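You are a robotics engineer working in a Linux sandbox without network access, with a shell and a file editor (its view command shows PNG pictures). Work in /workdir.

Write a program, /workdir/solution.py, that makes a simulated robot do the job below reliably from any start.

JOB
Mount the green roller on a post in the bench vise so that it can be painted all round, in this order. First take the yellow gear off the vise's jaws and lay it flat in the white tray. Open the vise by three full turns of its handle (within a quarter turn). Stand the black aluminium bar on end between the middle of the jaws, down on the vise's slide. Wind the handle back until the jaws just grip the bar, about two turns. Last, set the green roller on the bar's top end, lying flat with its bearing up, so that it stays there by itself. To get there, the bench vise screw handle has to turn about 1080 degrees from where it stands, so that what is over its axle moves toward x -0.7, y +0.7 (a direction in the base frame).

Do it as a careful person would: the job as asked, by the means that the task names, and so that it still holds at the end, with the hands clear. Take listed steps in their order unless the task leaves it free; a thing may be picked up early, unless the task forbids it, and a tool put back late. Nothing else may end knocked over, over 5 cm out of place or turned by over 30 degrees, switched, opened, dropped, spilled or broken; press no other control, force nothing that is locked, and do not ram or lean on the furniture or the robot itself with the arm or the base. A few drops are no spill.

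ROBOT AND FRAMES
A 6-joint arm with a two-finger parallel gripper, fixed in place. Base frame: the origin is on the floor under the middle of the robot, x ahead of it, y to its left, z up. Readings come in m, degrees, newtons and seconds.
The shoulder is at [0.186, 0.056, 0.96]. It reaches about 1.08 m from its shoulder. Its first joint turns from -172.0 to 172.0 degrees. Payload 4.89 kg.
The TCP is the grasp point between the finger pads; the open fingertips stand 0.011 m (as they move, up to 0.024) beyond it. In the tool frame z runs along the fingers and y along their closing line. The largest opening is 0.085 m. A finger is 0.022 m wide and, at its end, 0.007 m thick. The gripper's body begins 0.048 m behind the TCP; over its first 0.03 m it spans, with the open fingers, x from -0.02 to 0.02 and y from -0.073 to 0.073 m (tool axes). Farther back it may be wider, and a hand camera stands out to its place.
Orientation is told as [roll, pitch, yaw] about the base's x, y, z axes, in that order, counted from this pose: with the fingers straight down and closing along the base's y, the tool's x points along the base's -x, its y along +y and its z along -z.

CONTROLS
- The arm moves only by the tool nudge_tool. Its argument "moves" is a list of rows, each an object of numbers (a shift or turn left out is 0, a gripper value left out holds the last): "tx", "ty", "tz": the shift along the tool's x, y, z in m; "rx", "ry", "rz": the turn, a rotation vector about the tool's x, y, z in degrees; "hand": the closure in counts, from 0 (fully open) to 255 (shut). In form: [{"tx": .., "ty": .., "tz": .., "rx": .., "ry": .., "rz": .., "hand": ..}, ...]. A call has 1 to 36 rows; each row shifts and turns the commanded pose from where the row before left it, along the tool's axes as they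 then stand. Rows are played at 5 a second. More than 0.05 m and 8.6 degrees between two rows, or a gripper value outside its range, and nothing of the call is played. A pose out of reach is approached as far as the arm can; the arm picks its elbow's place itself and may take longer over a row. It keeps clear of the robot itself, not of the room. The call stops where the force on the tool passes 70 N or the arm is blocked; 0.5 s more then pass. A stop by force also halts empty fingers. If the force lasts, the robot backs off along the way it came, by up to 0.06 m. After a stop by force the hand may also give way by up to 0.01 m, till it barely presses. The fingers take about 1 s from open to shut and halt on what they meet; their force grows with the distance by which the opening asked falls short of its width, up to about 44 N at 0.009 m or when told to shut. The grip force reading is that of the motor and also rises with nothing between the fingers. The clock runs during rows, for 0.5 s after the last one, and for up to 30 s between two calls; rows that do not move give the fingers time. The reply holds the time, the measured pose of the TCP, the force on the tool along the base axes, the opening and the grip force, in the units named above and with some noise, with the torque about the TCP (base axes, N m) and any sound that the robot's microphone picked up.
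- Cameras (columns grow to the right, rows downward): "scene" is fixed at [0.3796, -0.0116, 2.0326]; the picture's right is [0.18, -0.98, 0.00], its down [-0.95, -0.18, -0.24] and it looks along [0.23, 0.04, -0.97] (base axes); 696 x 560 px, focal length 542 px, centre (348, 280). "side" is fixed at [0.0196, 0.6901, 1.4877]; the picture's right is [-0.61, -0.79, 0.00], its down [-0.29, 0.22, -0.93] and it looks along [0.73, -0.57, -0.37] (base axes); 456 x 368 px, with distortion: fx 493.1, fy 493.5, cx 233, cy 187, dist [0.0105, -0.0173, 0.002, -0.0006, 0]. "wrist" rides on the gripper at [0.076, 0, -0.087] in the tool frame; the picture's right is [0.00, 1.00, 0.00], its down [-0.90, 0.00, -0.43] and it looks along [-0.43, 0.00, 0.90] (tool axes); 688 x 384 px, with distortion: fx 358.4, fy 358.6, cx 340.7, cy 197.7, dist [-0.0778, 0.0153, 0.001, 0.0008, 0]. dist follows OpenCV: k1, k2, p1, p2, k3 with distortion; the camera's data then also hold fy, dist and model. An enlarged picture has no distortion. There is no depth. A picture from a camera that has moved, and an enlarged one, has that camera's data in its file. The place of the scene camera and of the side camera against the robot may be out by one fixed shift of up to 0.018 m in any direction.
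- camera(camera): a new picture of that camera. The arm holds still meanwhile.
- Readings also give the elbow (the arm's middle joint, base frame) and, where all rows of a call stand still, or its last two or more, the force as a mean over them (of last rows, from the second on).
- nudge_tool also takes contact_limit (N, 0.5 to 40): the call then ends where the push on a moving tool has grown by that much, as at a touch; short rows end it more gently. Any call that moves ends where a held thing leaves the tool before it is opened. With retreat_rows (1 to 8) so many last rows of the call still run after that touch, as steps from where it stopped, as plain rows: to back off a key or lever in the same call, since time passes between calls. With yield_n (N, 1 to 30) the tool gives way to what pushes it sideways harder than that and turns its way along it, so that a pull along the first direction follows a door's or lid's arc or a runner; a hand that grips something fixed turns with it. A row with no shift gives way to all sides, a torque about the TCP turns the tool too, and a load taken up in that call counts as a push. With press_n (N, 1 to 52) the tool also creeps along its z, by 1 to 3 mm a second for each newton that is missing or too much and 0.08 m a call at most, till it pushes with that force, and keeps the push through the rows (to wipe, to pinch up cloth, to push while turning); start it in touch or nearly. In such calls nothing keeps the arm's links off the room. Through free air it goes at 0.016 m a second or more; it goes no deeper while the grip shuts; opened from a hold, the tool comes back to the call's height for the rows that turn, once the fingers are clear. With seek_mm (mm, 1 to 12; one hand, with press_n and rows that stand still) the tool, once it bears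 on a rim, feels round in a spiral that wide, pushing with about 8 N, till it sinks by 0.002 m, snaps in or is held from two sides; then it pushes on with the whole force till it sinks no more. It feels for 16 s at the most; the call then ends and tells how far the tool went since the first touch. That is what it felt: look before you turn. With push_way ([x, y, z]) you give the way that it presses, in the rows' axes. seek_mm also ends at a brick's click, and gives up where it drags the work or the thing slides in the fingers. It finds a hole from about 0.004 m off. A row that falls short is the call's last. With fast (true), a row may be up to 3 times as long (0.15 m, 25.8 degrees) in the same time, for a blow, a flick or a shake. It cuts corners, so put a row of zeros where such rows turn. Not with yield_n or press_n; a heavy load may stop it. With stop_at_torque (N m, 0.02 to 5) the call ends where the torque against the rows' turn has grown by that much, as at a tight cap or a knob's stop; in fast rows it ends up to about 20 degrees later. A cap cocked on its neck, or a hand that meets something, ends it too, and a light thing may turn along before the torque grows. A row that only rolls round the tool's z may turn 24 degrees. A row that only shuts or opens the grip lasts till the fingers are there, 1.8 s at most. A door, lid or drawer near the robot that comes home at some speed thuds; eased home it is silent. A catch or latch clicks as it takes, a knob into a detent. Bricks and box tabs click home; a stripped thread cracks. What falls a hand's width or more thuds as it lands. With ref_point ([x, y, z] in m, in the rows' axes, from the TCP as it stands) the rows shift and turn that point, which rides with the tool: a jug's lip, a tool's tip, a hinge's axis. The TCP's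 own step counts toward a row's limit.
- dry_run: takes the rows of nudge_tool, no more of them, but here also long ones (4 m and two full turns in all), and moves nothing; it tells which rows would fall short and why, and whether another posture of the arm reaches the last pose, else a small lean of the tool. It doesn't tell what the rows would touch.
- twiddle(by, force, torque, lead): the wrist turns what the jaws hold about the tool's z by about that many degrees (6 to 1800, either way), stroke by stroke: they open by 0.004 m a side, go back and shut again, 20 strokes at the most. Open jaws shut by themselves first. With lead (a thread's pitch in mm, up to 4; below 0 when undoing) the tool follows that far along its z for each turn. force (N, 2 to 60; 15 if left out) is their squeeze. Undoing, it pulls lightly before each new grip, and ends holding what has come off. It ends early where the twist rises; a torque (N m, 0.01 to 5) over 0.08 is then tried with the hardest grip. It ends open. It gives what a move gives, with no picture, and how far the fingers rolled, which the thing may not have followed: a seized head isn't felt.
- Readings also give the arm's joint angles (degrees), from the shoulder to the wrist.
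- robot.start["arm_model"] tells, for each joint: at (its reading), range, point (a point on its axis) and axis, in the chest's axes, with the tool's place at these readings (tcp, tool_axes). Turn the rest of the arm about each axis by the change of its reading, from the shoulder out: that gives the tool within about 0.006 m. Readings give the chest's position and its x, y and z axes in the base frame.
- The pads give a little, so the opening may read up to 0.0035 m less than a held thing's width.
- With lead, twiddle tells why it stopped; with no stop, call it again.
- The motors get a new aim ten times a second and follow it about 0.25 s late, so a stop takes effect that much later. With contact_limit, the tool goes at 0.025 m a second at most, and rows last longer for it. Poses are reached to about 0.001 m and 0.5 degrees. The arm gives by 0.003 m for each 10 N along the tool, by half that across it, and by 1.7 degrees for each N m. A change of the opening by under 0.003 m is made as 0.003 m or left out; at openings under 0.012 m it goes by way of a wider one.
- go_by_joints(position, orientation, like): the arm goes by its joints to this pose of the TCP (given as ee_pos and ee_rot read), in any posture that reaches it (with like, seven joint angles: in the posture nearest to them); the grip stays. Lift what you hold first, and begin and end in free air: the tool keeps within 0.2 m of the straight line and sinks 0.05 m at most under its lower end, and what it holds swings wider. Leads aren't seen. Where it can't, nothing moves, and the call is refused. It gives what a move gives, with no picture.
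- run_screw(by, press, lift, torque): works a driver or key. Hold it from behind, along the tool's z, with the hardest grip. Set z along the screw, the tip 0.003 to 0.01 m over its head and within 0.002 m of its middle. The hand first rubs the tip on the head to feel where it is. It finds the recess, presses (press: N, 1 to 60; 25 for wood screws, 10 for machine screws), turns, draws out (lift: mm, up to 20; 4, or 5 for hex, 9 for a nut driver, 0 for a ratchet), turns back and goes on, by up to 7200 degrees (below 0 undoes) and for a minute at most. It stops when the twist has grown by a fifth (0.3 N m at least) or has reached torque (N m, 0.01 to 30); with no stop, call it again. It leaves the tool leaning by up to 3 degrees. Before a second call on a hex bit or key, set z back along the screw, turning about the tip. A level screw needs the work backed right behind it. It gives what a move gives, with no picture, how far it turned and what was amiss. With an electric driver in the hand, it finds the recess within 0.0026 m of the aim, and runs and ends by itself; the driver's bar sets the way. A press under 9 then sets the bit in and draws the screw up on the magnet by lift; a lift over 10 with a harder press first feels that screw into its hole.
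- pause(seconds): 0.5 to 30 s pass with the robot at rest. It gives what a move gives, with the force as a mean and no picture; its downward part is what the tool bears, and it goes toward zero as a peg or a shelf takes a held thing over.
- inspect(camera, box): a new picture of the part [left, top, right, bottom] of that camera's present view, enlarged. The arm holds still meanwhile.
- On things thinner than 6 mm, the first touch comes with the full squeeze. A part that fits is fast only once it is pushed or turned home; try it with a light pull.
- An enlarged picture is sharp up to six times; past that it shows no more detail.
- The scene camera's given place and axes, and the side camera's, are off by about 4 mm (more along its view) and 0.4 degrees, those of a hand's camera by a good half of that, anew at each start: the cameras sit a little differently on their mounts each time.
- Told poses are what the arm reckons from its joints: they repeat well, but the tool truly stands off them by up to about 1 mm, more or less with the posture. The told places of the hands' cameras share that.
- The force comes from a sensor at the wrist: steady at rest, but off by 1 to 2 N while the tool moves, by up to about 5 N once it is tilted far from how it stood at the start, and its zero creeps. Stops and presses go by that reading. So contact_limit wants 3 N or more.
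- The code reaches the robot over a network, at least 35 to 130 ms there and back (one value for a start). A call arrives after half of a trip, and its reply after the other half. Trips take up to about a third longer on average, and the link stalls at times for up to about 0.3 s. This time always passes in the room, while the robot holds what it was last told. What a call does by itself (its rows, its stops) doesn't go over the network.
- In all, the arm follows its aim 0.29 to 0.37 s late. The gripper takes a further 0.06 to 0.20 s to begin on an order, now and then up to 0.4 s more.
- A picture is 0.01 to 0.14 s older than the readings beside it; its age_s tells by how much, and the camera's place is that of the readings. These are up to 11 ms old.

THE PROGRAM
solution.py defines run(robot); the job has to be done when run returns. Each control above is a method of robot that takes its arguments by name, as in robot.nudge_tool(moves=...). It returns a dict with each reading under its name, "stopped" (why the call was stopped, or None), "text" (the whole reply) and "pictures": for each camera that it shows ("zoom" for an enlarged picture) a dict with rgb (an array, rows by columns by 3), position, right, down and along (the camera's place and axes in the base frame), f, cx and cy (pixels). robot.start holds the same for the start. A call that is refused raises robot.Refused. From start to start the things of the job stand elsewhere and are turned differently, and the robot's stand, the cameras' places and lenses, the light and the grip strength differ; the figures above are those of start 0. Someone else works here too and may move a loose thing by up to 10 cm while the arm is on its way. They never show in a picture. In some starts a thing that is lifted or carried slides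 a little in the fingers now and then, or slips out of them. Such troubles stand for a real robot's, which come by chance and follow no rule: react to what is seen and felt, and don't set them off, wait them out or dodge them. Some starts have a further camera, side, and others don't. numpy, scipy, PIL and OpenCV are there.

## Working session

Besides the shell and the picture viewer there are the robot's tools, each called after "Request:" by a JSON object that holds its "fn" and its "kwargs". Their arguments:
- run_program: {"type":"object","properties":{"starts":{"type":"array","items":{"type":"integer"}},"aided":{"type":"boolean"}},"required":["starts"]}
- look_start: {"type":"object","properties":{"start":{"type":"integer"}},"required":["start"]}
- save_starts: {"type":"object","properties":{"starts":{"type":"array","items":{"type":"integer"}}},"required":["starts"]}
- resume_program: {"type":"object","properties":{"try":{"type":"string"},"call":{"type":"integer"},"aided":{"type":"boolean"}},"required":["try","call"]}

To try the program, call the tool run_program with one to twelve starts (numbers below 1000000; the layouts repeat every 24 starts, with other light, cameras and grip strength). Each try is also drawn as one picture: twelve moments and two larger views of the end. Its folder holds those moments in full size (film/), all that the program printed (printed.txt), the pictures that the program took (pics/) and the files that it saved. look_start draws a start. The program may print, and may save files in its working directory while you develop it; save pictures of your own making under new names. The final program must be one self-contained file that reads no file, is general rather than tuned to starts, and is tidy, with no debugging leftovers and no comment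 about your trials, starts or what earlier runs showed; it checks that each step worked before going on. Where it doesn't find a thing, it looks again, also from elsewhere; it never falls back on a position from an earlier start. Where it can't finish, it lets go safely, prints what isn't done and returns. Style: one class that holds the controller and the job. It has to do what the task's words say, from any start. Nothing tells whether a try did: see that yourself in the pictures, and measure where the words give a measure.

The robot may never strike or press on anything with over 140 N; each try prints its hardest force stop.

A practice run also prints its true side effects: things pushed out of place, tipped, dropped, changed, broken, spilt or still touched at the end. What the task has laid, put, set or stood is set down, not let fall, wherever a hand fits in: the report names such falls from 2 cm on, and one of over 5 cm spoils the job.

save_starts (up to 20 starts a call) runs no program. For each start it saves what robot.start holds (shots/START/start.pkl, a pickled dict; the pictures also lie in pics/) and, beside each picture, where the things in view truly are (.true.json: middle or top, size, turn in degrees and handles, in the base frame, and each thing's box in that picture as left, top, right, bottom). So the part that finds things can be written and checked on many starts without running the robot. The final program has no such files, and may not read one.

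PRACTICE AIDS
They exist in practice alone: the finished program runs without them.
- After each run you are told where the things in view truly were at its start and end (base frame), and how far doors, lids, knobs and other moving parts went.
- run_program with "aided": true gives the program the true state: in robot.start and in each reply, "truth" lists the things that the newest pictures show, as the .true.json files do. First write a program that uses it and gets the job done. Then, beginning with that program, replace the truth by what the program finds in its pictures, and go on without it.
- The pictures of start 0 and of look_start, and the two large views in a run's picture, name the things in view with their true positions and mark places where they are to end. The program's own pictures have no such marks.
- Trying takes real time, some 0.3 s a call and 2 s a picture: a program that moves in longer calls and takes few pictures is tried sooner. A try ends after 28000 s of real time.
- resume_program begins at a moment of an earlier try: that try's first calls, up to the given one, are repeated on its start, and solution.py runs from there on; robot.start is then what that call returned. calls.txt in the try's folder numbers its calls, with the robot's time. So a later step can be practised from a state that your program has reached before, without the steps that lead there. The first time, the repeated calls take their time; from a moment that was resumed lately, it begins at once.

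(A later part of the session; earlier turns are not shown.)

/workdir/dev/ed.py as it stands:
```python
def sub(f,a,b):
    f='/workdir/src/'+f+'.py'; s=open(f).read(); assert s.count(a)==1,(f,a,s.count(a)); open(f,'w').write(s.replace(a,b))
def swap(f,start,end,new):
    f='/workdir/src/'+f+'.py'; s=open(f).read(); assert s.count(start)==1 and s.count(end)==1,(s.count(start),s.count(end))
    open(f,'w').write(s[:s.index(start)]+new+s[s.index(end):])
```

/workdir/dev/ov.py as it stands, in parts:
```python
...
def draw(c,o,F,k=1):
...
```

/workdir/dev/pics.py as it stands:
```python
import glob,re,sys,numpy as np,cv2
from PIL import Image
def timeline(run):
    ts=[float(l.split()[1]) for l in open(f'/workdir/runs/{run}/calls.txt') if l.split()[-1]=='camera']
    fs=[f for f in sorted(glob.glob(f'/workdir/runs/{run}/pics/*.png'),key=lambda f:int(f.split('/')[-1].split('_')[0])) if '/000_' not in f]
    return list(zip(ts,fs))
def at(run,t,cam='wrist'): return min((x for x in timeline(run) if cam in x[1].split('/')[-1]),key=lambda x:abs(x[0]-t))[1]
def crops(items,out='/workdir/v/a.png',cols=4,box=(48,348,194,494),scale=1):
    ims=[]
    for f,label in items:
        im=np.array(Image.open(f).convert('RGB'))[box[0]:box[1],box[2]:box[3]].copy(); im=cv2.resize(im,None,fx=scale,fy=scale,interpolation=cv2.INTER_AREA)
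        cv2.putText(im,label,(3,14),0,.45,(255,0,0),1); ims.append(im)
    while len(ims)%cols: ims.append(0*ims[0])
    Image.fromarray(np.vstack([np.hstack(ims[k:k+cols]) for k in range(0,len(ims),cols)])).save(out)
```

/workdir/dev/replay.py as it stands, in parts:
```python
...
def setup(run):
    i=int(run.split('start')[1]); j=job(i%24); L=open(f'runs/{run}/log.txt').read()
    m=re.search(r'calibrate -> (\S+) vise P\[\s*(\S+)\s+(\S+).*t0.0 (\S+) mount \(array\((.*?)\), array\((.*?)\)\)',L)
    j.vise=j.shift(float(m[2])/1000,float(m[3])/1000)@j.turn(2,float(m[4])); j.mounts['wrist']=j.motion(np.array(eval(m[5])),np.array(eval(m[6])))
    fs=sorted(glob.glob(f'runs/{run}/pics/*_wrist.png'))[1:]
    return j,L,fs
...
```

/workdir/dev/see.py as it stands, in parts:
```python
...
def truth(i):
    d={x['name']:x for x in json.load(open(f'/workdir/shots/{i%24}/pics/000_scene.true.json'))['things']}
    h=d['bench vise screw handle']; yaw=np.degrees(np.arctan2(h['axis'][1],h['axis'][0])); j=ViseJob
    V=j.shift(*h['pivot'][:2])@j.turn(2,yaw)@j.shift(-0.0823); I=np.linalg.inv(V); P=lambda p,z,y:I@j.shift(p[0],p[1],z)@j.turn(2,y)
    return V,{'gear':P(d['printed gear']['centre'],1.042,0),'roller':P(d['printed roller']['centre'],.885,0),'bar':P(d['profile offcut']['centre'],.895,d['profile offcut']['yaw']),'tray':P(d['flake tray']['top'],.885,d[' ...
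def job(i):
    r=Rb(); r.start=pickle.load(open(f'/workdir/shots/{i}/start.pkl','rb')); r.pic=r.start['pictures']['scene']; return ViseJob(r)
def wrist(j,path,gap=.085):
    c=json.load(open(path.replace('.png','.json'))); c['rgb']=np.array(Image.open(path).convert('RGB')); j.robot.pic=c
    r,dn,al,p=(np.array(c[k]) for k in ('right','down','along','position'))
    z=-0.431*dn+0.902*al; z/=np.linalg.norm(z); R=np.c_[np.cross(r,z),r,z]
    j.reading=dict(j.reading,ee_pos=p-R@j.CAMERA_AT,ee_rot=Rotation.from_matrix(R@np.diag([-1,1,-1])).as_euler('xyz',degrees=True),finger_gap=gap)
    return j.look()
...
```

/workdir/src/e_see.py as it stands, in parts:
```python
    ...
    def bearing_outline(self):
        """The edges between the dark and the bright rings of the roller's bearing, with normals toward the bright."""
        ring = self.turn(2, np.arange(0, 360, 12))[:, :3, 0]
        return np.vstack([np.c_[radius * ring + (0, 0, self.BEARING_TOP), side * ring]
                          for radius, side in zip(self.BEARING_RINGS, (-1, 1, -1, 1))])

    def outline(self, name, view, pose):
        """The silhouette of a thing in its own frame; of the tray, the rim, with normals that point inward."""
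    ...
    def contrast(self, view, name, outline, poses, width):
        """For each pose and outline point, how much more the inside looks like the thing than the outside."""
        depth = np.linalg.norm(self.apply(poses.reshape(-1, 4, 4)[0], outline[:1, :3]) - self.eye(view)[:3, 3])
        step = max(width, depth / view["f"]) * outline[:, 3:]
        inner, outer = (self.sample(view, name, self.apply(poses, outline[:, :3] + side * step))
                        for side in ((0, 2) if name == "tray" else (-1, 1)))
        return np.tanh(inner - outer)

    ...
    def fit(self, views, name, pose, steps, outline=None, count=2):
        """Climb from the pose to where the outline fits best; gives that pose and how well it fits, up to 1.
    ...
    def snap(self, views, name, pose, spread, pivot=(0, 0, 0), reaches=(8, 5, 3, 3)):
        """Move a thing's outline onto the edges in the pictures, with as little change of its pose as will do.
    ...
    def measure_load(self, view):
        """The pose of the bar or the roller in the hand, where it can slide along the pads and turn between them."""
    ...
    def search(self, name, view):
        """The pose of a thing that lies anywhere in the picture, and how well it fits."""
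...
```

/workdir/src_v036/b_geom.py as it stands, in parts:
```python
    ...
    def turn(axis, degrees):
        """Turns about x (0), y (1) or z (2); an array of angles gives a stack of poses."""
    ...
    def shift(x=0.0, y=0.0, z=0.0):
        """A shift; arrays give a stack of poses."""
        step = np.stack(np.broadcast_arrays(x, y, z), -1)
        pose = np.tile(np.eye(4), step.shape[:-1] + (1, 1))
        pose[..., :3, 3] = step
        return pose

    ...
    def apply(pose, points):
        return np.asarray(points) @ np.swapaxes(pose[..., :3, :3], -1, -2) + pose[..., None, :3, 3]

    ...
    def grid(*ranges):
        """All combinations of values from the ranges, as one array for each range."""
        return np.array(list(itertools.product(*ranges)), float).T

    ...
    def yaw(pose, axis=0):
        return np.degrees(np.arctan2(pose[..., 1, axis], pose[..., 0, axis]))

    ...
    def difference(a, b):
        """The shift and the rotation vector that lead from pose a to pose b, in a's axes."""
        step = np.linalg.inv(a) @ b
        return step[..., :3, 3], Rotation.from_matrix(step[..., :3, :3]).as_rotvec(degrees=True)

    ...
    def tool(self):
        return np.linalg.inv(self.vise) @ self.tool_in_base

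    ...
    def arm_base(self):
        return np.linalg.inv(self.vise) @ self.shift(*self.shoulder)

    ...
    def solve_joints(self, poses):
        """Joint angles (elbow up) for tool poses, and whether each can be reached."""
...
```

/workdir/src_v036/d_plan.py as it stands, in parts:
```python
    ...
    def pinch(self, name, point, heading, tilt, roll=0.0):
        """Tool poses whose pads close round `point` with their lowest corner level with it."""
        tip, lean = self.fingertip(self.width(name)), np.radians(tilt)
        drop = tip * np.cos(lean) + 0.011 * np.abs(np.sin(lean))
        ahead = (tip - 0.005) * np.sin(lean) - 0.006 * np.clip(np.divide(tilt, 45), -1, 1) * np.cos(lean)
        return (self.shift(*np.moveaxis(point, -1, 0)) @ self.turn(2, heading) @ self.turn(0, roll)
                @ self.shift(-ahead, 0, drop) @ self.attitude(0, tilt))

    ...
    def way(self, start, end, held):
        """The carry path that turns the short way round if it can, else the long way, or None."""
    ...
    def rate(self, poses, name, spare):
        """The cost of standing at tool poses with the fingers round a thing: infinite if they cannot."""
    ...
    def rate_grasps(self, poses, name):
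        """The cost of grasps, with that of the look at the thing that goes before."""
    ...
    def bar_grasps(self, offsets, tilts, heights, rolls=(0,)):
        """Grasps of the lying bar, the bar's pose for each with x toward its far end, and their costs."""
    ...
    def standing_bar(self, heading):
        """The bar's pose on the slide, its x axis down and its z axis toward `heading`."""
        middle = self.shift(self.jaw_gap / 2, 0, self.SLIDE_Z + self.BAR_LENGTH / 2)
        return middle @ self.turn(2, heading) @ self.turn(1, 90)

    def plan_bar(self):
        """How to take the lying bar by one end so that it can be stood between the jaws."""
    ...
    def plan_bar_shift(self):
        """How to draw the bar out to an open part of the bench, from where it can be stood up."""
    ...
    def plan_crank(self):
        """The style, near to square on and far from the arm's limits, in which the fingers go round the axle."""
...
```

View /workdir/v/a.png

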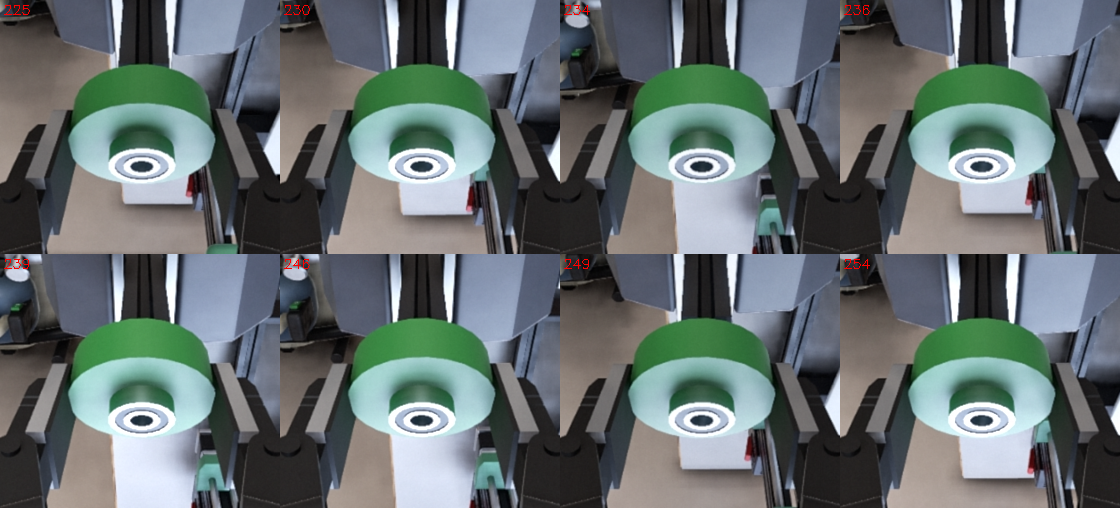

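```bash
cd /workdir && ls dev; cat > dev/inhand.py <<'EOF'
import sys,re; sys.path.insert(0,'/workdir/dev')
from replay import *
from pics import at
def cases(run):
    j,L,fs=setup(run); out=[]; grip=None
    for l in L.split('\n'):
        m=re.search(r'\[(\d+)\] take roller .* t(\S+), (True|False)\) grip \[(.*?)\] load',l)
        if m:
            t=float(m[2]); g=np.array([*map(float,m[4].split())])/1000; grip=(t,g)
        elif ' take ' in l: grip=None
        m=re.search(r'\[(\d+)\] has_slid -> (\w+)',l)
        if m and grip: out.append((at(run,float(m[1])),grip,m[2],m[1]))
    return j,out
def seat(j,grip):
    t,g=grip
    best=[]
    for s in (-1,1):
        P=j.pinch('roller',np.array([0,0,.002]),0.,s*t); G=np.linalg.inv(P); best.append((np.linalg.norm(G[:3,3]-g),s))
    P=j.pinch('roller',np.array([0,0,.002]),0.,min(best)[1]*t); G=np.linalg.inv(P)@j.turn(2,j.yaw(P,1)-90); G[:3,3]=g
    return G
if __name__=='__main__':
  runs=[r.split('/')[1] for n in sys.argv[1:] for r in sorted(glob.glob(f'runs/{n}*'))]
  for run in runs:
    try: j,cs=cases(run)
    except Exception as e: print(run,e); continue
    o=[]
    for f,grip,was,t in cs:
        v=wrist(j,f,.05); G=seat(j,grip); j.held=('roller',G); j.things={}
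        seen=j.measure_load(v); mv,sp=j.difference(j.tool@G,seen)
        o.append(f"{was[0]}[{1000*mv[0]:.1f},{1000*mv[2]:.1f},{sp[1]:.1f}]")
    print(run,*o)
EOF
python3 dev/inhand.py 031 036 037 038
```

```text
barbench.py
barcollect.py
barexp.py
barexp2.py
barneg.py
barprof.py
barscene.py
barview.py
both.sh
boxes.py
brief.py
calq.py
chk.py
cr.py
dims.py
droptest.py
e1.py
e2.py
ed.py
fake.py
helper.py
inhand.py
inhand2.py
job_aided.py
job_slide.py
kin.py
kin_only.py
lay.py
logwrap.py
mc.py
moves.py
offl.py
ov.py
pics.py
plans.py
probe1.py
replay.py
rt.py
s3.py
see.py
sheet.py
show.py
t.py
t2.py
t_scene.py
t_wrist.py
traybench.py
tri.py
vis.py
031_start113 T[-0.7,-6.3,0.1] F[-0.6,-6.4,0.1] F[-0.6,-6.3,0.1]
031_start123 F[0.4,-1.1,0.3] F[0.7,-1.1,0.1]
031_start126 F[-0.9,0.3,0.0] F[-0.8,0.2,-0.1]
031_start127 F[0.6,-1.2,-1.0] F[0.9,-1.4,-1.2]
031_start128 F[-0.1,-1.7,-0.1] F[-0.3,-1.5,0.2]
031_start129 F[-0.0,-1.3,-0.5] F[0.1,-1.4,-0.7]
036_start130 F[1.4,-0.6,0.1] F[1.4,-0.5,0.0]
036_start131 F[-0.3,-1.6,0.3] F[-0.3,-1.5,0.2]
036_start132 F[1.3,-0.7,-0.9] F[1.2,-0.7,-0.6]
036_start133 F[0.8,-1.5,-1.0] F[1.0,-1.7,-1.1]
036_start134 F[-0.3,-0.2,-0.9] F[-0.1,-0.6,-0.8]
036_start135
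036_start136 F[0.4,0.0,-1.2] F[0.4,0.1,-1.5]
036_start137 F[-1.5,-1.2,0.8] F[-1.5,-1.0,0.8]
036_start138 F[1.2,0.5,-2.2] F[1.3,0.4,-2.1]
036_start140 F[1.5,0.7,-0.8] F[1.6,0.7,-1.1]
037_start135 F[0.7,0.5,-0.8] F[1.0,0.4,-1.2]
037_start141 F[-0.6,-1.1,0.0] F[-0.4,-1.4,-0.0]
037_start142 F[2.0,-1.4,-1.6] T[1.6,-1.1,-1.8] T[-0.1,4.0,-12.2] T[1.9,-1.4,-1.5] F[-0.1,4.1,-12.5] T[-0.1,4.0,-12.3] F[1.9,-1.4,-1.7] T[1.5,-0.8,-2.9] F[0.7,-1.3,0.4] F[1.4,-2.2,-0.0]
037_start143 F[0.8,0.0,-1.1] F[1.0,-0.1,-1.3]
037_start144 F[0.3,0.0,-0.8] F[0.8,-0.1,-2.0]
037_start145 F[0.8,-1.2,-1.3] F[0.9,-1.3,-1.1]
037_start146 F[0.7,-0.8,0.0] F[0.9,-1.1,-0.1]
037_start147 F[1.5,-2.0,-0.7] F[1.5,-2.1,-0.6]
038_start148 F[-0.4,-1.5,0.4] F[-0.2,-1.6,0.2]
038_start149 F[1.2,0.3,-1.4] F[1.2,0.6,-2.2]
038_start150 F[1.2,0.1,-1.1] F[1.1,0.3,-1.2]
038_start151 F[1.3,0.3,-1.4] F[1.5,0.2,-1.6]
038_start152 F[-0.2,-0.9,-0.3] F[-0.2,-0.9,-0.3]
038_start153 T[0.7,-3.1,0.6] F[0.6,-3.0,0.6] F[0.8,-3.2,0.4]
038_start154 T[0.9,-3.5,0.3] F[1.0,-3.5,0.2] F[0.9,-3.3,0.4]
038_start155 F[-1.1,-1.5,0.1] F[-1.1,-1.4,0.1]
038_start156 F[-0.2,-2.4,-1.0] F[-0.1,-2.5,-1.0]
038_start157 F[1.8,-0.5,-0.7] F[2.1,-0.7,-1.0]
038_start158 F[-0.4,0.2,-1.0] F[-0.3,0.1,-1.1]
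038_start159 F[0.7,-0.4,-1.2] F[1.0,-0.4,-2.0]
```

```bash
cd /workdir && cat > dev/inhand3.py <<'EOF'
import sys; sys.path.insert(0,'/workdir/dev')
from inhand import *
run=sys.argv[1]; j,cs=cases(run); self=j; ims=[]
for f,grip,was,t in cs[:6]:
    view=wrist(j,f,.05); G=seat(j,grip); j.held=('roller',G); j.things={}; name='roller'
    noted, pads = self.tool @ G, self.apply(np.linalg.inv(G), [(0, 0, 0.015)])[0]
    spread = np.array([0.003, 0.001, 0.003, 0, 6, 1])
    rough = [noted]+[self.fit([view], name, noted @ self.turn(1, lean), (0.002, 0, 0.002, 0, 0, 0), count=7)[0] for lean in range(-32, 33, 8)]
    print(t); res=[]
    for r in rough:
        pose=self.snap([view], name, r, spread, pads, (3, 2)); mv,sp=j.difference(noted,pose); m0,s0=j.difference(noted,r)
        rings = np.nanmean(self.contrast(view, "shade", self.bearing_outline(), pose, 0.0005)); rim = np.nanmean(self.contrast(view, name, self.outline(name, view, pose), pose, 0.0005))
        res.append((rings+rim,pose))
        if rings+rim>.6: print(f"   from [{1000*m0[0]:.1f},{1000*m0[2]:.1f},{s0[1]:.0f}] to [{1000*mv[0]:.1f},{1000*mv[2]:.1f},{sp[1]:.1f}] rings {rings:.2f} rim {rim:.2f}")
    if len(ims)<4:
        pose=max(res,key=lambda r:r[0])[1]; ims.append(cv2.resize(draw(j,view,j.apply(pose,np.vstack([j.outline(name,view,pose),j.bearing_outline()])[:,:3]))[170:340,250:430],None,fx=2,fy=2))
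        ims.append(cv2.resize(np.uint8(np.nan_to_num(view['maps']['roller'])*127)[170:340,250:430,None].repeat(3,2),None,fx=2,fy=2)) if len(ims)==3 else 0
Image.fromarray(np.hstack(ims[:4])).save('v/a.png')
EOF
python3 dev/inhand3.py 037_start142
```

```text
225
   from [0.0,0.0,0] to [1.8,-1.3,-1.5] rings 0.60 rim 0.37
   from [-0.5,5.7,-16] to [-0.0,4.4,-13.1] rings 0.23 rim 0.40
   from [4.0,-1.4,-8] to [2.0,-1.4,-1.6] rings 0.60 rim 0.37
230
   from [-0.0,0.0,-0] to [1.8,-1.3,-1.5] rings 0.56 rim 0.36
   from [0.9,4.2,-16] to [0.3,3.6,-12.0] rings 0.20 rim 0.41
   from [-0.6,2.6,-8] to [1.6,-1.1,-1.8] rings 0.56 rim 0.37
   from [1.6,-2.6,-0] to [1.8,-1.4,-1.4] rings 0.56 rim 0.36
234
   from [0.0,0.0,0] to [1.2,-1.1,-0.9] rings 0.63 rim 0.37
   from [0.2,5.0,-16] to [-0.1,4.0,-12.2] rings 0.24 rim 0.39
236
   from [-0.0,0.0,0] to [1.7,-1.3,-1.4] rings 0.57 rim 0.37
   from [-1.4,6.8,-16] to [-0.2,4.6,-13.1] rings 0.21 rim 0.40
   from [3.8,-1.1,-8] to [1.9,-1.4,-1.5] rings 0.57 rim 0.37
239
   from [0.0,0.0,-0] to [1.2,-1.1,-1.0] rings 0.52 rim 0.37
246
   from [-0.0,0.0,-0] to [1.2,-1.1,-1.1] rings 0.56 rim 0.37
   from [0.4,4.7,-16] to [-0.1,4.0,-12.3] rings 0.21 rim 0.39
```

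View /workdir/v/a.png

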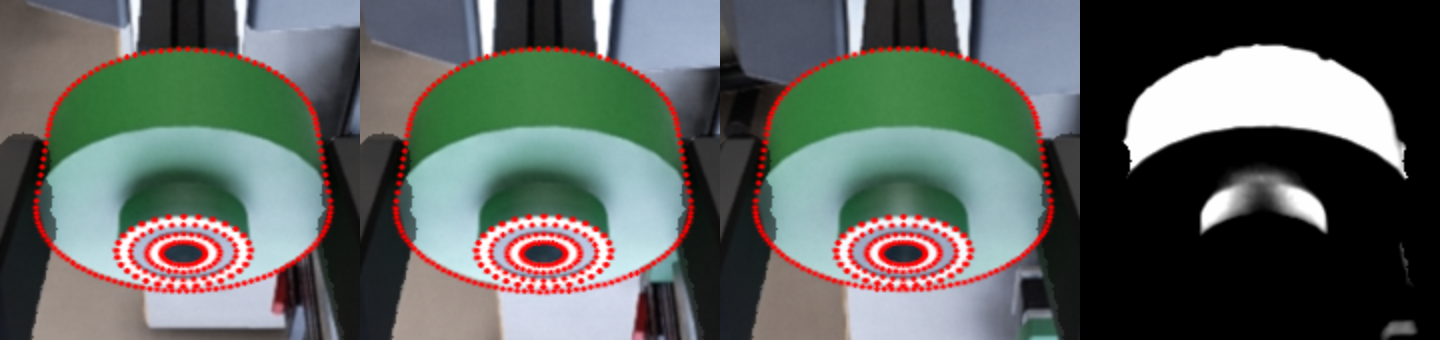

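```bash
cd /workdir && python3 - <<'EOF'
import sys; sys.path.insert(0,'dev')
from ed import sub, swap
sub('e_see','''(3, 2)) for pose in rough), key=match)''','''(3, 2)) for pose in (noted, *rough)), key=match)''')
EOF
awk 'length>120' src/*.py; python3 dev/inhand.py 037_start142 031_start113 038_start153 038_start154; for i in 150 154 153; do echo == $i; sed -n '/look_at_gap/,/bar_stands -> True/p' runs/038_start$i/log.txt | grep -v "look_at \|refine\|search\|STOP.*changed\|wind\|find\|plan_crank" | cut -c1-200; done
```

```text
037_start142 F[1.8,-1.3,-1.5] T[1.6,-1.1,-1.8] T[1.2,-1.1,-0.9] T[1.7,-1.3,-1.4] F[1.2,-1.1,-1.0] T[1.2,-1.1,-1.1] F[1.7,-1.3,-1.5] T[1.8,-1.3,-1.6] F[0.7,-1.3,0.4] F[1.4,-2.2,-0.0]
031_start113 T[-0.4,-5.8,-0.5] F[-0.4,-5.8,-0.7] F[-0.5,-5.9,-0.4]
038_start153 T[0.7,-3.1,0.6] F[0.6,-2.3,-0.4] F[0.8,-3.2,0.4]
038_start154 T[0.9,-3.4,0.4] F[0.9,-3.4,0.3] F[0.9,-3.3,0.2]
== 150
 #29 [66] look_at_gap -> 0.0175  (0.1s)
 #40 [110] look_at_gap -> 0.0289  (0.2s)
   #42 [113] plan_transfer bar -> (P[-337.  -10.  913.] y-164 t30.0, arr(30, 4, 4), P[  14.   -18.  1072.9] y-90 t60.0, True)  (0.1s)
   #45 [117] has_moved bar -> False  (0.2s)
 #47 [122] take bar -> (arr(30, 4, 4), P[  14.   -18.  1072.9] y-90 t60.0, True) grip [32.5  0.  39.6] load P[-383.1  -23.5  894.2] y16 t0.2 gap 0.0200 21.7N (0.9s)
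   #49 STOP stopped in row 5: the held thing left the tool; the commanded pose is  [ 0.2 -0.2  0.5] 0.0
   #51 [128] has_lost_load -> True  (0.0s)
 #51 [128] deliver -> False  (0.0s)
   #54 [132] plan_transfer bar -> (P[-392.6  -39.8  912.2] y24 t40.0, arr(37, 4, 4), P[  14.   -17.2 1075. ] y-90 t50.0, True)  (0.1s)
   #57 [141] has_moved bar -> True  (0.2s)
   #62 [146] plan_transfer bar -> (P[-311.8  -12.7  912.2] y25 t40.0, arr(37, 4, 4), P[  14.   -17.2 1075. ] y-90 t50.0, True)  (0.1s)
   #65 [151] has_moved bar -> False  (0.2s)
 #67 [155] take bar -> (arr(37, 4, 4), P[  14.   -17.2 1075. ] y-90 t50.0, True) grip [27.2 -0.  45.3] load P[-266.8    8.7  895. ] y25 t0.1 gap 0.0200 21.8N (2.9s)
   #70 [166] has_slid -> False grip [27.2 -0.  45.3] load P[  14.5   -2.7 1121. ] y43 t89.7 gap 0.0200 22.2N (0.1s)
   #72 [174] lower P[  14.   -17.2 1075. ] y-90 t50.0 0.018 -> True dz -0.7 (0.0s)
 #74 [177] deliver -> True  (0.1s)
   #77 [181] measure_post -> (P[  13.6    1.1 1025. ] y90 t90.0, 0.6073)  (0.0s)
 #77 [181] bar_stands -> True post [0.0136 0.0011 1.085 ] (0.1s)
== 154
 #30 [68] look_at_gap -> 0.0175  (0.0s)
 #41 [110] look_at_gap -> 0.0289  (0.1s)
   #43 [114] plan_transfer bar -> (P[-419.5   34.7  914. ] y-165 t30.0, arr(6, 4, 4), P[-420.7  -10.7  914. ] y-165 t30.0, False)  (0.2s)
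   #46 [121] has_moved bar -> False  (0.3s)
 #48 [126] take bar -> (arr(6, 4, 4), P[-420.7  -10.7  914. ] y-165 t30.0, False) grip [-46.    0.   -4.6] load P[-379.3   44.8  895.7] y15 t0.0 gap 0.0200 29.2N (1.1s)
   #51 [131] lower P[-420.7  -10.7  914. ] y-165 t30.0 0.018 -> True dz 0.5 (0.0s)
 #53 [134] deliver -> False  (0.0s)
   #56 [138] plan_transfer bar -> (P[-334.4   12.6  913.1] y-165 t20.0, arr(30, 4, 4), P[  14.   -18.1 1070.9] y-90 t70.0, True)  (0.1s)
   #59 [141] has_moved bar -> False  (0.2s)
 #61 [146] take bar -> (arr(30, 4, 4), P[  14.   -18.1 1070.9] y-90 t70.0, True) grip [37.  -0.  32.7] load P[-378.6    0.4  894.9] y15 t0.3 gap 0.0200 28.9N (0.9s)
   #63 STOP stopped in row 5: the held thing left the tool; the commanded pose is  [-0.7  0.  -0.4] 0.0
   #65 [152] has_lost_load -> True  (0.0s)
 #65 [152] deliver -> False  (0.0s)
   #68 [156] plan_transfer bar -> (P[-316.2   16.5  912.3] y-163 t10.0, arr(30, 4, 4), P[  14.   -17.3 1068.9] y-90 t80.0, True)  (0.1s)
   #71 [160] has_moved bar -> False  (0.2s)
 #73 [164] take bar -> (arr(30, 4, 4), P[  14.   -17.3 1068.9] y-90 t80.0, True) grip [40.3 -0.  24.6] load P[-358.5    3.2  894.5] y17 t0.2 gap 0.0200 28.3N (1.0s)
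   #75 STOP stopped in row 4: the held thing left the tool; the commanded pose is  [-0.5  0.2 -0.4] 0.0
   #77 [171] has_lost_load -> True  (0.0s)
 #77 [171] deliver -> False  (0.0s)
   #80 [175] plan_transfer bar -> (P[-301.5   11.1  913.1] y-166 t20.0, arr(30, 4, 4), P[  14.   -18.1 1070.9] y-90 t70.0, True)  (0.1s)
   #83 [179] has_moved bar -> False  (0.2s)
 #85 [183] take bar -> (arr(30, 4, 4), P[  14.   -18.1 1070.9] y-90 t70.0, True) grip [37.   0.  32.7] load P[-346.    -0.7  894.4] y14 t0.2 gap 0.0200 28.8N (1.1s)
   #88 [191] has_slid -> False grip [37.   0.  32.7] load P[  13.6    0.4 1119.8] y-180 t90.0 gap 0.0200 29.1N (0.1s)
   #91 [200] lower P[  14.   -18.1 1070.9] y-90 t70.0 0.018 -> True dz 2.4 (0.0s)
 #93 [203] deliver -> True  (0.1s)
   #96 [207] measure_post -> (P[  13.    -0.5 1025. ] y90 t90.0, 0.5762)  (0.0s)
 #96 [207] bar_stands -> True post [ 0.013  -0.0005  1.085 ] (0.1s)
== 153
 #38 [88] look_at_gap -> 0.0171  (0.1s)
 #50 [134] look_at_gap -> 0.0289  (0.2s)
   #52 [140] plan_transfer bar -> (P[-362.7   46.2  913.6] y-11 t16.5, arr(7, 4, 4), P[-343.4   -2.6  913.6] y-11 t16.5, False)  (0.3s)
   #55 [145] has_moved bar -> False  (0.2s)
 #57 [150] take bar -> (arr(7, 4, 4), P[-343.4   -2.6  913.6] y-11 t16.5, False) grip [-2.1 -0.9 18.9] load P[-359.4   48.9  894.5] y171 t0.5 gap 0.0200 42.8N (1.1s)
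   #60 [155] lower P[-343.4   -2.6  913.6] y-11 t16.5 0.018 -> True dz 0.0 (0.0s)
 #62 [158] deliver -> False  (0.0s)
   #65 [162] plan_transfer bar -> (P[-384.9    6.   913.1] y-9 t20.0, arr(31, 4, 4), P[  14.   -18.1 1070.9] y-90 t70.0, True)  (0.1s)
   #68 [166] has_moved bar -> False  (0.2s)
 #70 [170] take bar -> (arr(31, 4, 4), P[  14.   -18.1 1070.9] y-90 t70.0, True) grip [37.   0.  32.7] load P[-339.5   -1.6  894.9] y171 t0.3 gap 0.0200 43.5N (0.9s)
   #73 [178] has_slid -> True grip [34.   0.  34.8] load P[  13.3    4.3 1123.9] y-145 t89.6 gap 0.0200 42.8N (0.1s)
   #73 [178] plan_release -> None  (0.0s)
   #73 [178] plan_release -> (arr(28, 4, 4), P[-271.9   12.   915.8] y-150 t20.4)  (0.1s)
   #77 [190] lower P[-271.9   12.   915.8] y-150 t20.4 0.018 -> True dz -3.0 (0.0s)
 #79 [194] deliver -> False  (0.2s)
   #82 [197] plan_transfer bar -> (P[-353.5  -34.9  912.2] y30 t40.0, arr(37, 4, 4), P[  14.   -17.2 1075. ] y-90 t50.0, True)  (0.1s)
   #85 [205] has_moved bar -> False  (0.2s)
 #87 [210] take bar -> (arr(37, 4, 4), P[  14.   -17.2 1075. ] y-90 t50.0, True) grip [27.2  0.  45.3] load P[-309.5  -10.6  894.7] y30 t0.0 gap 0.0200 43.1N (1.1s)
   #90 [219] has_slid -> False grip [27.2  0.  45.3] load P[  13.3   -1.8 1121.2] y49 t89.7 gap 0.0200 43.0N (0.1s)
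   #92 [227] lower P[  14.   -17.2 1075. ] y-90 t50.0 0.018 -> True dz -1.6 (0.0s)
 #94 [230] deliver -> True  (0.1s)
   #97 [234] measure_post -> (P[  14.    -0.9 1025. ] y90 t90.0, 0.5413)  (0.0s)
 #97 [234] bar_stands -> True post [ 0.014  -0.0009  1.085 ] (0.1s)
```

```bash
cd /workdir && cp -r src src_v038 && cat > dev/l19.py <<'EOF'
import sys; sys.path.insert(0,'/workdir/dev')
from see import *
j=job(19); V,th=truth(19); j.vise=V; j.things=dict(th); S=j.arm_base[:3,3]
tray=th['tray']; print('tray',tray[:3,3],j.yaw(tray))
# how far can the far lower edge of the held bar go, for pick-up tilt t0 and slope s
for t0 in (60,70,80,90):
    for facing in (0,180):
        lying=j.shift(0,0,0.895)
        g=j.pinch('bar',np.array([-0.046,0,0.887]),float(facing),t0*(1 if facing==0 else -1))
        G=np.linalg.inv(lying)@g
        row=[]
        for s in (0,20,30,40,50):
            h,d,r=j.grid(np.arange(90,190,5),np.arange(1.0,1.3,0.002),(0,))
            u=(tray[:3,3]-S)[:2]; u/=np.linalg.norm(u)
            tip=j.shift(S[0]+d*u[0],S[1]+d*u[1],0.905 if s else 0.93)@j.turn(2,h)@j.turn(1,s)
            tool=tip@j.shift(-0.06,0,0.01)@G
            q,ok=j.solve_joints(tool)
            k=np.argmax(np.where(ok,d,0)); row.append(f"s{s}: {d[k]*ok[k]:.3f} h{h[k]:.0f}")
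        print(t0,facing,*row)
# which grasps of the lying bar are in reach
bar=th['bar']
for skew in (0,15,-15,25,-25,35,-35,45,-45):
    j.things['bar']=bar
    end,facing,offset,tilt,roll=j.grid((0,180),(0,180),(0,.025,.048),range(-60,61,10),(-20,-10,0,10,20))
    lying=j.shift(*bar[:3,3])@j.turn(2,j.yaw(bar)+end)
    pts=(lying@j.shift(-offset,0,-0.007))[:,:3,3]
    P=j.pinch('bar',pts,j.yaw(lying)+facing+skew,tilt,roll); ok=j.solve_joints(P)[1]; c=j.rate(P,'bar',0.003); c2=j.rate_grasps(P,'bar')
    print(skew,ok.sum(),np.isfinite(c).sum(),np.isfinite(c2).sum(),'level pads',np.isfinite(c2[roll==0]).sum())
EOF
python3 dev/l19.py
```

```text
tray [-0.6907  0.001   0.885 ] -155.0
60 0 s0: 1.200 h145 s20: 1.148 h145 s30: 1.100 h140 s40: 1.042 h140 s50: 0.000 h90
60 180 s0: 1.202 h135 s20: 1.150 h140 s30: 1.102 h135 s40: 1.042 h135 s50: 0.000 h90
70 0 s0: 1.200 h150 s20: 1.176 h145 s30: 1.136 h145 s40: 1.086 h140 s50: 1.026 h140
70 180 s0: 1.208 h140 s20: 1.176 h135 s30: 1.138 h135 s40: 1.086 h135 s50: 1.026 h135
80 0 s0: 1.154 h165 s20: 1.188 h150 s30: 1.164 h145 s40: 1.124 h145 s50: 1.070 h140
80 180 s0: 1.200 h135 s20: 1.194 h140 s30: 1.166 h140 s40: 1.124 h135 s50: 1.070 h135
90 0 s0: 0.000 h90 s20: 1.188 h150 s30: 1.178 h150 s40: 1.152 h145 s50: 1.108 h145
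90 180 s0: 1.182 h135 s20: 1.198 h135 s30: 1.184 h140 s40: 1.152 h135 s50: 1.108 h135
0 106 14 13 level pads 0
15 160 72 65 level pads 2
-15 136 12 10 level pads 0
25 206 112 94 level pads 30
-25 178 26 25 level pads 0
35 260 142 118 level pads 42
-35 224 39 33 level pads 1
45 287 148 110 level pads 36
-45 262 58 46 level pads 11
```

Request:
{"fn": "look_start", "kwargs": {"start": 19}}

```text
time: 0.0
ee_pos: [0.5074, 0.0776, 1.2292]
ee_rot: [0.0, 0.1, -0.1]
contact_force: [0.0, 0.0, 0.0]
moment: [0.0, 0.0, 0.0]
finger_gap: 0.0852
finger_force: 0.1
joint angles: [-7.3, -6.4, 0.0, 83.3, 76.8, 90.1, -7.2]
elbow: [0.0141, 0.013, 1.3821]
chest position: [0.0001, 0.0, 0.9599]
chest axes: [[1.0, 0.0, 0.0], [0.0, 1.0, 0.0], [0.0, 0.0, 1.0]]
pictures: runs/039_start19/pics/000_scene.png, runs/039_start19/pics/000_wrist.png, runs/039_start19/pics/000_side.png
```

View /workdir/runs/039_start19/pics/000_scene.png

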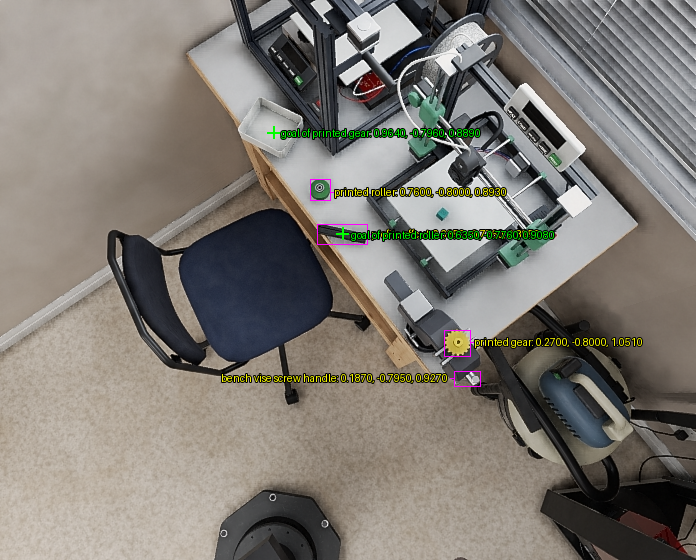

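```bash
cd /workdir && cat > dev/l19b.py <<'EOF'
import sys; sys.path.insert(0,'/workdir/dev')
from see import *
j=job(19); V,th=truth(19); j.vise=V; j.things=dict(th); S=j.arm_base[:3,3]
bar=th['bar']
end,facing,offset,tilt,roll,height=j.grid((0,180),(0,180),(0,.025,.048),range(-75,76,15),(-27,-20,-13,-7,0,7,13,20,27),(.003,.008,.012))
lying=j.shift(*bar[:3,3])@j.turn(2,j.yaw(bar)+end)
pts=(lying@j.shift(-offset,0,height-0.01))[:,:3,3]
P=j.pinch('bar',pts,j.yaw(lying)+facing,tilt,roll); c=j.rate_grasps(P,'bar')+200*height+np.abs(roll)/8
for k in np.argsort(c)[:14]: print(end[k],facing[k],offset[k],tilt[k],roll[k],height[k],c[k].round(2),j.solve_joints(P[k])[0].round())
for a in (facing,offset,tilt,roll): print({v:int(np.isfinite(c[a==v]).sum()) for v in np.unique(a)})
j.handle_angle=1080
for x in (-.26,-.30,-.34,-.38):
    row=[]
    for yaw in range(41,200,15):
        j.things['bar']=j.shift(x,-.005,.895)@j.turn(2,yaw); row.append(f"{yaw}:{'Y' if j.plan_bar() else '-'}")
    print(x,*row)
EOF
python3 dev/l19b.py
```

```text
0.0 0.0 0.048 15.0 20.0 0.003 3.37 [-55.  64.  33. 119. 103. -96.]
0.0 180.0 0.048 15.0 -20.0 0.003 3.38 [-64.  64.  32. 111.  70.  75.]
0.0 0.0 0.048 30.0 20.0 0.003 3.38 [-51.  68.  28. 118. 119. -92.]
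0.0 180.0 0.048 30.0 -20.0 0.003 4.0 [-68.  68.  25. 102.  55.  69.]
0.0 180.0 0.048 -15.0 -20.0 0.003 4.0 [-55.  64.  33. 119. 103.  84.]
0.0 0.0 0.048 -15.0 20.0 0.003 4.01 [ -64.   64.   32.  111.   70. -105.]
0.0 0.0 0.048 45.0 20.0 0.003 4.04 [-48.  76.  17. 112. 135. -88.]
0.0 0.0 0.048 30.0 27.0 0.003 4.33 [-51.  64.  40. 132. 119. -92.]
0.0 0.0 0.048 15.0 27.0 0.003 4.35 [-56.  60.  45. 133. 102. -96.]
0.0 180.0 0.048 15.0 -27.0 0.003 4.35 [-64.  60.  44. 126.  69.  75.]
180.0 180.0 0.048 30.0 20.0 0.008 4.36 [-57.  67.  30. 122. 117. -99.]
180.0 180.0 0.025 30.0 20.0 0.008 4.36 [-56.  67.  30. 121. 117. -97.]
180.0 180.0 0.0 30.0 20.0 0.008 4.36 [-54.  67.  30. 120. 118. -96.]
0.0 0.0 0.0 30.0 20.0 0.008 4.36 [-54.  67.  30. 120. 118. -96.]
{np.float64(0.0): 133, np.float64(180.0): 142}
{np.float64(0.0): 84, np.float64(0.025): 84, np.float64(0.048): 107}
{np.float64(-75.0): 0, np.float64(-60.0): 0, np.float64(-45.0): 26, np.float64(-30.0): 29, np.float64(-15.0): 52, np.float64(0.0): 48, np.float64(15.0): 52, np.float64(30.0): 34, np.float64(45.0): 26, np.float64(60.0): 8, np.float64(75.0): 0}
{np.float64(-27.0): 67, np.float64(-20.0): 69, np.float64(-13.0): 0, np.float64(-7.0): 0, np.float64(0.0): 0, np.float64(7.0): 0, np.float64(13.0): 0, np.float64(20.0): 64, np.float64(27.0): 75}
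-0.26 41:- 56:- 71:- 86:- 101:- 116:- 131:- 146:- 161:- 176:- 191:-
-0.3 41:- 56:- 71:- 86:- 101:- 116:- 131:- 146:- 161:- 176:- 191:-
-0.34 41:- 56:- 71:- 86:- 101:- 116:- 131:- 146:- 161:- 176:- 191:-
-0.38 41:- 56:- 71:- 86:- 101:- 116:- 131:- 146:- 161:- 176:- 191:-
```

```bash
cd /workdir && python3 - <<'EOF'
import sys; sys.path.insert(0,'dev')
from ed import sub, swap
sub('d_plan','np.arange(-50, 61, 10), (0.002, 0.006))','np.arange(-50, 81, 10), (0.002, 0.006))')
EOF
python3 dev/l19b.py | tail -4; cat dev/plans.py; python3 - <<'EOF'
import sys; sys.path.insert(0,'/workdir/dev')
from see import *
j=job(19); V,th=truth(19); j.vise=V; j.things=dict(th); j.handle_angle=1080
t=time.time(); p=j.plan_bar_shift(); print(time.time()-t, p and (p[1]@np.linalg.inv(p[0])@th['bar']), p and j.yaw(p[1]@np.linalg.inv(p[0])@th['bar']))
print(j.plan_crank())
EOF
```

```text
-0.26 41:- 56:- 71:- 86:- 101:- 116:- 131:- 146:- 161:- 176:- 191:-
-0.3 41:- 56:- 71:- 86:- 101:- 116:- 131:- 146:- 161:- 176:- 191:-
-0.34 41:- 56:- 71:- 86:- 101:- 116:- 131:- 146:- 161:- 176:- 191:-
-0.38 41:- 56:- 71:- 86:- 101:- 116:- 131:- 146:- 161:- 176:- 191:-
import sys; sys.path.insert(0,'/workdir/dev')
from see import *
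part=int(sys.argv[1])
for i in range(part,24,2):
    j=job(i); T,th=truth(i); j.vise=T; j.things=dict(th); res=[]
    def tr(name):
        p=j.plan_transfer(name); res.append(f"{name}:{'FAIL' if not p else 'ok' if p[3] else 'aside'}"+(f"(t{np.degrees(np.arccos(-p[0][2,2])):.0f} up{1000*(p[1][:,2,3].max()-max(p[0][2,3],p[2][2,3])):.0f})" if p else ''))
    tr('gear'); j.things['gear']=j.things['tray']@j.shift(z=.004); j.handle_angle=1080; tr('bar')
    j.handle_angle=330; j.things['bar']=j.standing_bar(90); j.post=np.array([.01,0,1.085]); tr('roller')
    print(i,*res,flush=True)
4.1935601234436035 None None
[ 0 10 68  0]
```

```bash
cd /workdir && cat > dev/l19c.py <<'EOF'
import sys; sys.path.insert(0,'/workdir/dev')
from see import *
j=job(19); V,th=truth(19); j.vise=V; j.things=dict(th); j.handle_angle=1080
j.things['bar']=j.shift(-.32,-.005,.895)@j.turn(2,125)
tilts=np.arange(-50,91,10)
grasps,lying,take=j.bar_grasps((0.032,0.042),tilts,(0.002,0.006))
end,facing,offset,tilt,height=j.grid((0,180),(0,180),(0.032,0.042),tilts,(0.002,0.006))
raw=j.rate(grasps,'bar',.003); reach=j.solve_joints(grasps)[1]
for k in np.where(reach&(height<.003)&(offset>.04))[0]:
    rel=[j.standing_bar(h)@np.linalg.inv(lying[k])@grasps[k] for h in (90,270,0,180)]
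    rr=j.rate(np.array(rel),'bar',.006); ok=j.solve_joints(np.array(rel))[1]
    w=[(j.way(grasps[k],r,('bar',np.linalg.inv(grasps[k])@j.things['bar'])) is not None) if np.isfinite(c) else '-' for r,c in zip(rel,rr)]
    print(end[k],facing[k],tilt[k],raw[k].round(1),take[k].round(1),ok*1,rr.round(1),w)
EOF
python3 dev/l19c.py
```

```text
0.0 0.0 10.0 1.8 inf [0 1 1 0] [inf inf 4.4 inf] ['-', '-', False, '-']
0.0 0.0 20.0 1.7 2.1 [0 1 1 0] [inf inf 3.6 inf] ['-', '-', False, '-']
0.0 0.0 30.0 1.8 2.2 [0 1 1 0] [inf inf  3. inf] ['-', '-', False, '-']
0.0 180.0 -50.0 0.0 2.7 [0 0 1 0] [inf inf 2.6 inf] ['-', '-', False, '-']
0.0 180.0 -40.0 0.0 2.2 [0 0 1 0] [inf inf 2.6 inf] ['-', '-', False, '-']
0.0 180.0 -30.0 0.0 1.7 [0 0 1 0] [inf inf  3. inf] ['-', '-', False, '-']
0.0 180.0 -20.0 0.0 1.3 [0 0 1 0] [inf inf 3.6 inf] ['-', '-', False, '-']
0.0 180.0 -10.0 0.0 1.0 [0 0 1 0] [inf inf 4.4 inf] ['-', '-', False, '-']
180.0 0.0 -50.0 0.0 2.7 [0 0 0 0] [inf inf inf inf] ['-', '-', '-', '-']
180.0 0.0 -40.0 0.0 2.2 [0 0 0 0] [inf inf inf inf] ['-', '-', '-', '-']
180.0 0.0 -30.0 0.1 1.8 [0 1 0 0] [inf inf inf inf] ['-', '-', '-', '-']
```

```bash
cd /workdir && sed -i 's/np.arange(-50,91,10)/np.arange(-90,91,10)/' dev/l19c.py && python3 dev/l19c.py | grep "^0.0 180"; for y in 100 140 155; do echo yaw $y; sed "s/j.turn(2,125)/j.turn(2,$y)/" dev/l19c.py > /tmp/x.py; python3 /tmp/x.py | grep "^0.0" | grep -v "\[inf inf inf inf"; done
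```

```text
0.0 180.0 -90.0 inf inf [1 0 1 1] [inf inf  3. inf] ['-', '-', False, '-']
0.0 180.0 -80.0 0.0 4.2 [0 0 1 1] [inf inf 2.8 inf] ['-', '-', False, '-']
0.0 180.0 -70.0 0.0 3.7 [0 0 1 0] [inf inf 2.7 inf] ['-', '-', False, '-']
0.0 180.0 -60.0 0.0 3.2 [0 0 1 0] [inf inf 2.6 inf] ['-', '-', False, '-']
0.0 180.0 -50.0 0.0 2.7 [0 0 1 0] [inf inf 2.6 inf] ['-', '-', False, '-']
0.0 180.0 -40.0 0.0 2.2 [0 0 1 0] [inf inf 2.6 inf] ['-', '-', False, '-']
0.0 180.0 -30.0 0.0 1.7 [0 0 1 0] [inf inf  3. inf] ['-', '-', False, '-']
0.0 180.0 -20.0 0.0 1.3 [0 0 1 0] [inf inf 3.6 inf] ['-', '-', False, '-']
0.0 180.0 -10.0 0.0 1.0 [0 0 1 0] [inf inf 4.4 inf] ['-', '-', False, '-']
yaw 100
0.0 0.0 10.0 0.6 inf [0 1 1 0] [inf inf 4.4 inf] ['-', '-', False, '-']
0.0 0.0 20.0 0.5 0.9 [0 1 1 0] [inf inf 3.6 inf] ['-', '-', False, '-']
0.0 0.0 30.0 0.5 0.9 [0 1 1 0] [inf inf  3. inf] ['-', '-', False, '-']
0.0 0.0 40.0 0.6 1.1 [0 1 1 0] [inf inf 2.6 inf] ['-', '-', False, '-']
0.0 0.0 50.0 0.9 1.5 [0 1 1 0] [inf inf 2.6 inf] ['-', '-', False, '-']
0.0 0.0 60.0 1.3 2.3 [0 1 1 0] [inf inf 2.6 inf] ['-', '-', False, '-']
0.0 180.0 -90.0 0.0 4.7 [1 0 1 1] [inf inf  3. inf] ['-', '-', False, '-']
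0.0 180.0 -80.0 0.0 4.2 [0 0 1 1] [inf inf 2.8 inf] ['-', '-', False, '-']
0.0 180.0 -70.0 0.0 3.7 [0 0 1 0] [inf inf 2.7 inf] ['-', '-', False, '-']
0.0 180.0 -60.0 0.0 3.2 [0 0 1 0] [inf inf 2.6 inf] ['-', '-', False, '-']
0.0 180.0 -50.0 0.0 2.7 [0 0 1 0] [inf inf 2.6 inf] ['-', '-', False, '-']
0.0 180.0 -40.0 0.0 2.2 [0 0 1 0] [inf inf 2.6 inf] ['-', '-', False, '-']
0.0 180.0 -30.0 0.0 1.7 [0 0 1 0] [inf inf  3. inf] ['-', '-', False, '-']
0.0 180.0 -20.0 0.0 1.3 [0 0 1 0] [inf inf 3.6 inf] ['-', '-', False, '-']
0.0 180.0 -10.0 0.0 1.0 [0 0 1 0] [inf inf 4.4 inf] ['-', '-', False, '-']
yaw 140
0.0 0.0 10.0 0.1 inf [0 1 1 0] [inf inf 4.4 inf] ['-', '-', False, '-']
0.0 0.0 20.0 0.1 0.5 [0 1 1 0] [inf inf 3.6 inf] ['-', '-', False, '-']
0.0 0.0 30.0 0.2 0.6 [0 1 1 0] [inf inf  3. inf] ['-', '-', False, '-']
0.0 0.0 40.0 0.9 1.4 [0 1 1 0] [inf inf 2.6 inf] ['-', '-', False, '-']
0.0 0.0 50.0 2.4 3.0 [0 1 1 0] [inf inf 2.6 inf] ['-', '-', False, '-']
0.0 0.0 60.0 1.5 2.4 [0 1 1 0] [inf inf 2.6 inf] ['-', '-', False, '-']
0.0 0.0 70.0 1.3 2.6 [0 1 1 0] [inf inf 2.7 inf] ['-', '-', False, '-']
0.0 180.0 -90.0 inf inf [1 0 1 1] [inf inf  3. inf] ['-', '-', False, '-']
0.0 180.0 -80.0 0.1 inf [0 0 1 1] [inf inf 2.8 inf] ['-', '-', False, '-']
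0.0 180.0 -70.0 0.3 4.0 [0 0 1 0] [inf inf 2.7 inf] ['-', '-', False, '-']
0.0 180.0 -60.0 1.0 4.2 [0 0 1 0] [inf inf 2.6 inf] ['-', '-', False, '-']
0.0 180.0 -50.0 2.1 4.8 [0 0 1 0] [inf inf 2.6 inf] ['-', '-', False, '-']
0.0 180.0 -40.0 0.7 2.9 [0 0 1 0] [inf inf 2.6 inf] ['-', '-', False, '-']
0.0 180.0 -30.0 0.1 1.8 [0 0 1 0] [inf inf  3. inf] ['-', '-', False, '-']
0.0 180.0 -20.0 0.0 1.3 [0 0 1 0] [inf inf 3.6 inf] ['-', '-', False, '-']
0.0 180.0 -10.0 0.0 1.0 [0 0 1 0] [inf inf 4.4 inf] ['-', '-', False, '-']
yaw 155
0.0 0.0 10.0 0.1 inf [0 1 1 0] [inf inf 4.4 inf] ['-', '-', False, '-']
0.0 0.0 20.0 0.1 0.5 [0 1 1 0] [inf inf 3.6 inf] ['-', '-', False, '-']
0.0 0.0 30.0 0.1 0.5 [0 1 1 0] [inf inf  3. inf] ['-', '-', False, '-']
0.0 0.0 40.0 1.1 1.6 [0 1 1 0] [inf inf 2.6 inf] ['-', '-', False, '-']
0.0 0.0 50.0 inf inf [0 1 1 0] [inf inf 2.6 inf] ['-', '-', False, '-']
0.0 0.0 60.0 inf inf [0 1 1 0] [inf inf 2.6 inf] ['-', '-', False, '-']
0.0 0.0 70.0 inf inf [0 1 1 0] [inf inf 2.7 inf] ['-', '-', False, '-']
0.0 0.0 80.0 inf inf [0 1 1 1] [inf inf 2.8 inf] ['-', '-', False, '-']
0.0 180.0 -90.0 inf inf [1 0 1 1] [inf inf  3. inf] ['-', '-', False, '-']
0.0 180.0 -80.0 inf inf [0 0 1 1] [inf inf 2.8 inf] ['-', '-', False, '-']
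0.0 180.0 -70.0 inf inf [0 0 1 0] [inf inf 2.7 inf] ['-', '-', False, '-']
0.0 180.0 -60.0 inf inf [0 0 1 0] [inf inf 2.6 inf] ['-', '-', False, '-']
0.0 180.0 -50.0 inf inf [0 0 1 0] [inf inf 2.6 inf] ['-', '-', False, '-']
0.0 180.0 -40.0 1.1 3.3 [0 0 1 0] [inf inf 2.6 inf] ['-', '-', False, '-']
0.0 180.0 -30.0 0.1 1.8 [0 0 1 0] [inf inf  3. inf] ['-', '-', False, '-']
0.0 180.0 -20.0 0.0 1.3 [0 0 1 0] [inf inf 3.6 inf] ['-', '-', False, '-']
0.0 180.0 -10.0 0.1 inf [0 0 1 0] [inf inf 4.4 inf] ['-', '-', False, '-']
```

```bash
cd /workdir && python3 - <<'EOF'
import sys; sys.path.insert(0,'dev')
from ed import sub, swap
sub('d_plan','''        for spin in (spin, spin - np.copysign(360, spin))[:1 + (abs(spin) > 60)]:''','''        for spin in (spin, spin - np.copysign(360, spin), 0)[:3 if abs(spin) > 60 else 1]:''')
EOF
for y in 100 125 140; do echo yaw $y; sed "s/j.turn(2,125)/j.turn(2,$y)/" dev/l19c.py > /tmp/x.py; python3 /tmp/x.py | grep "^0.0" | grep True; done
```

```text
yaw 100
yaw 125
yaw 140
```

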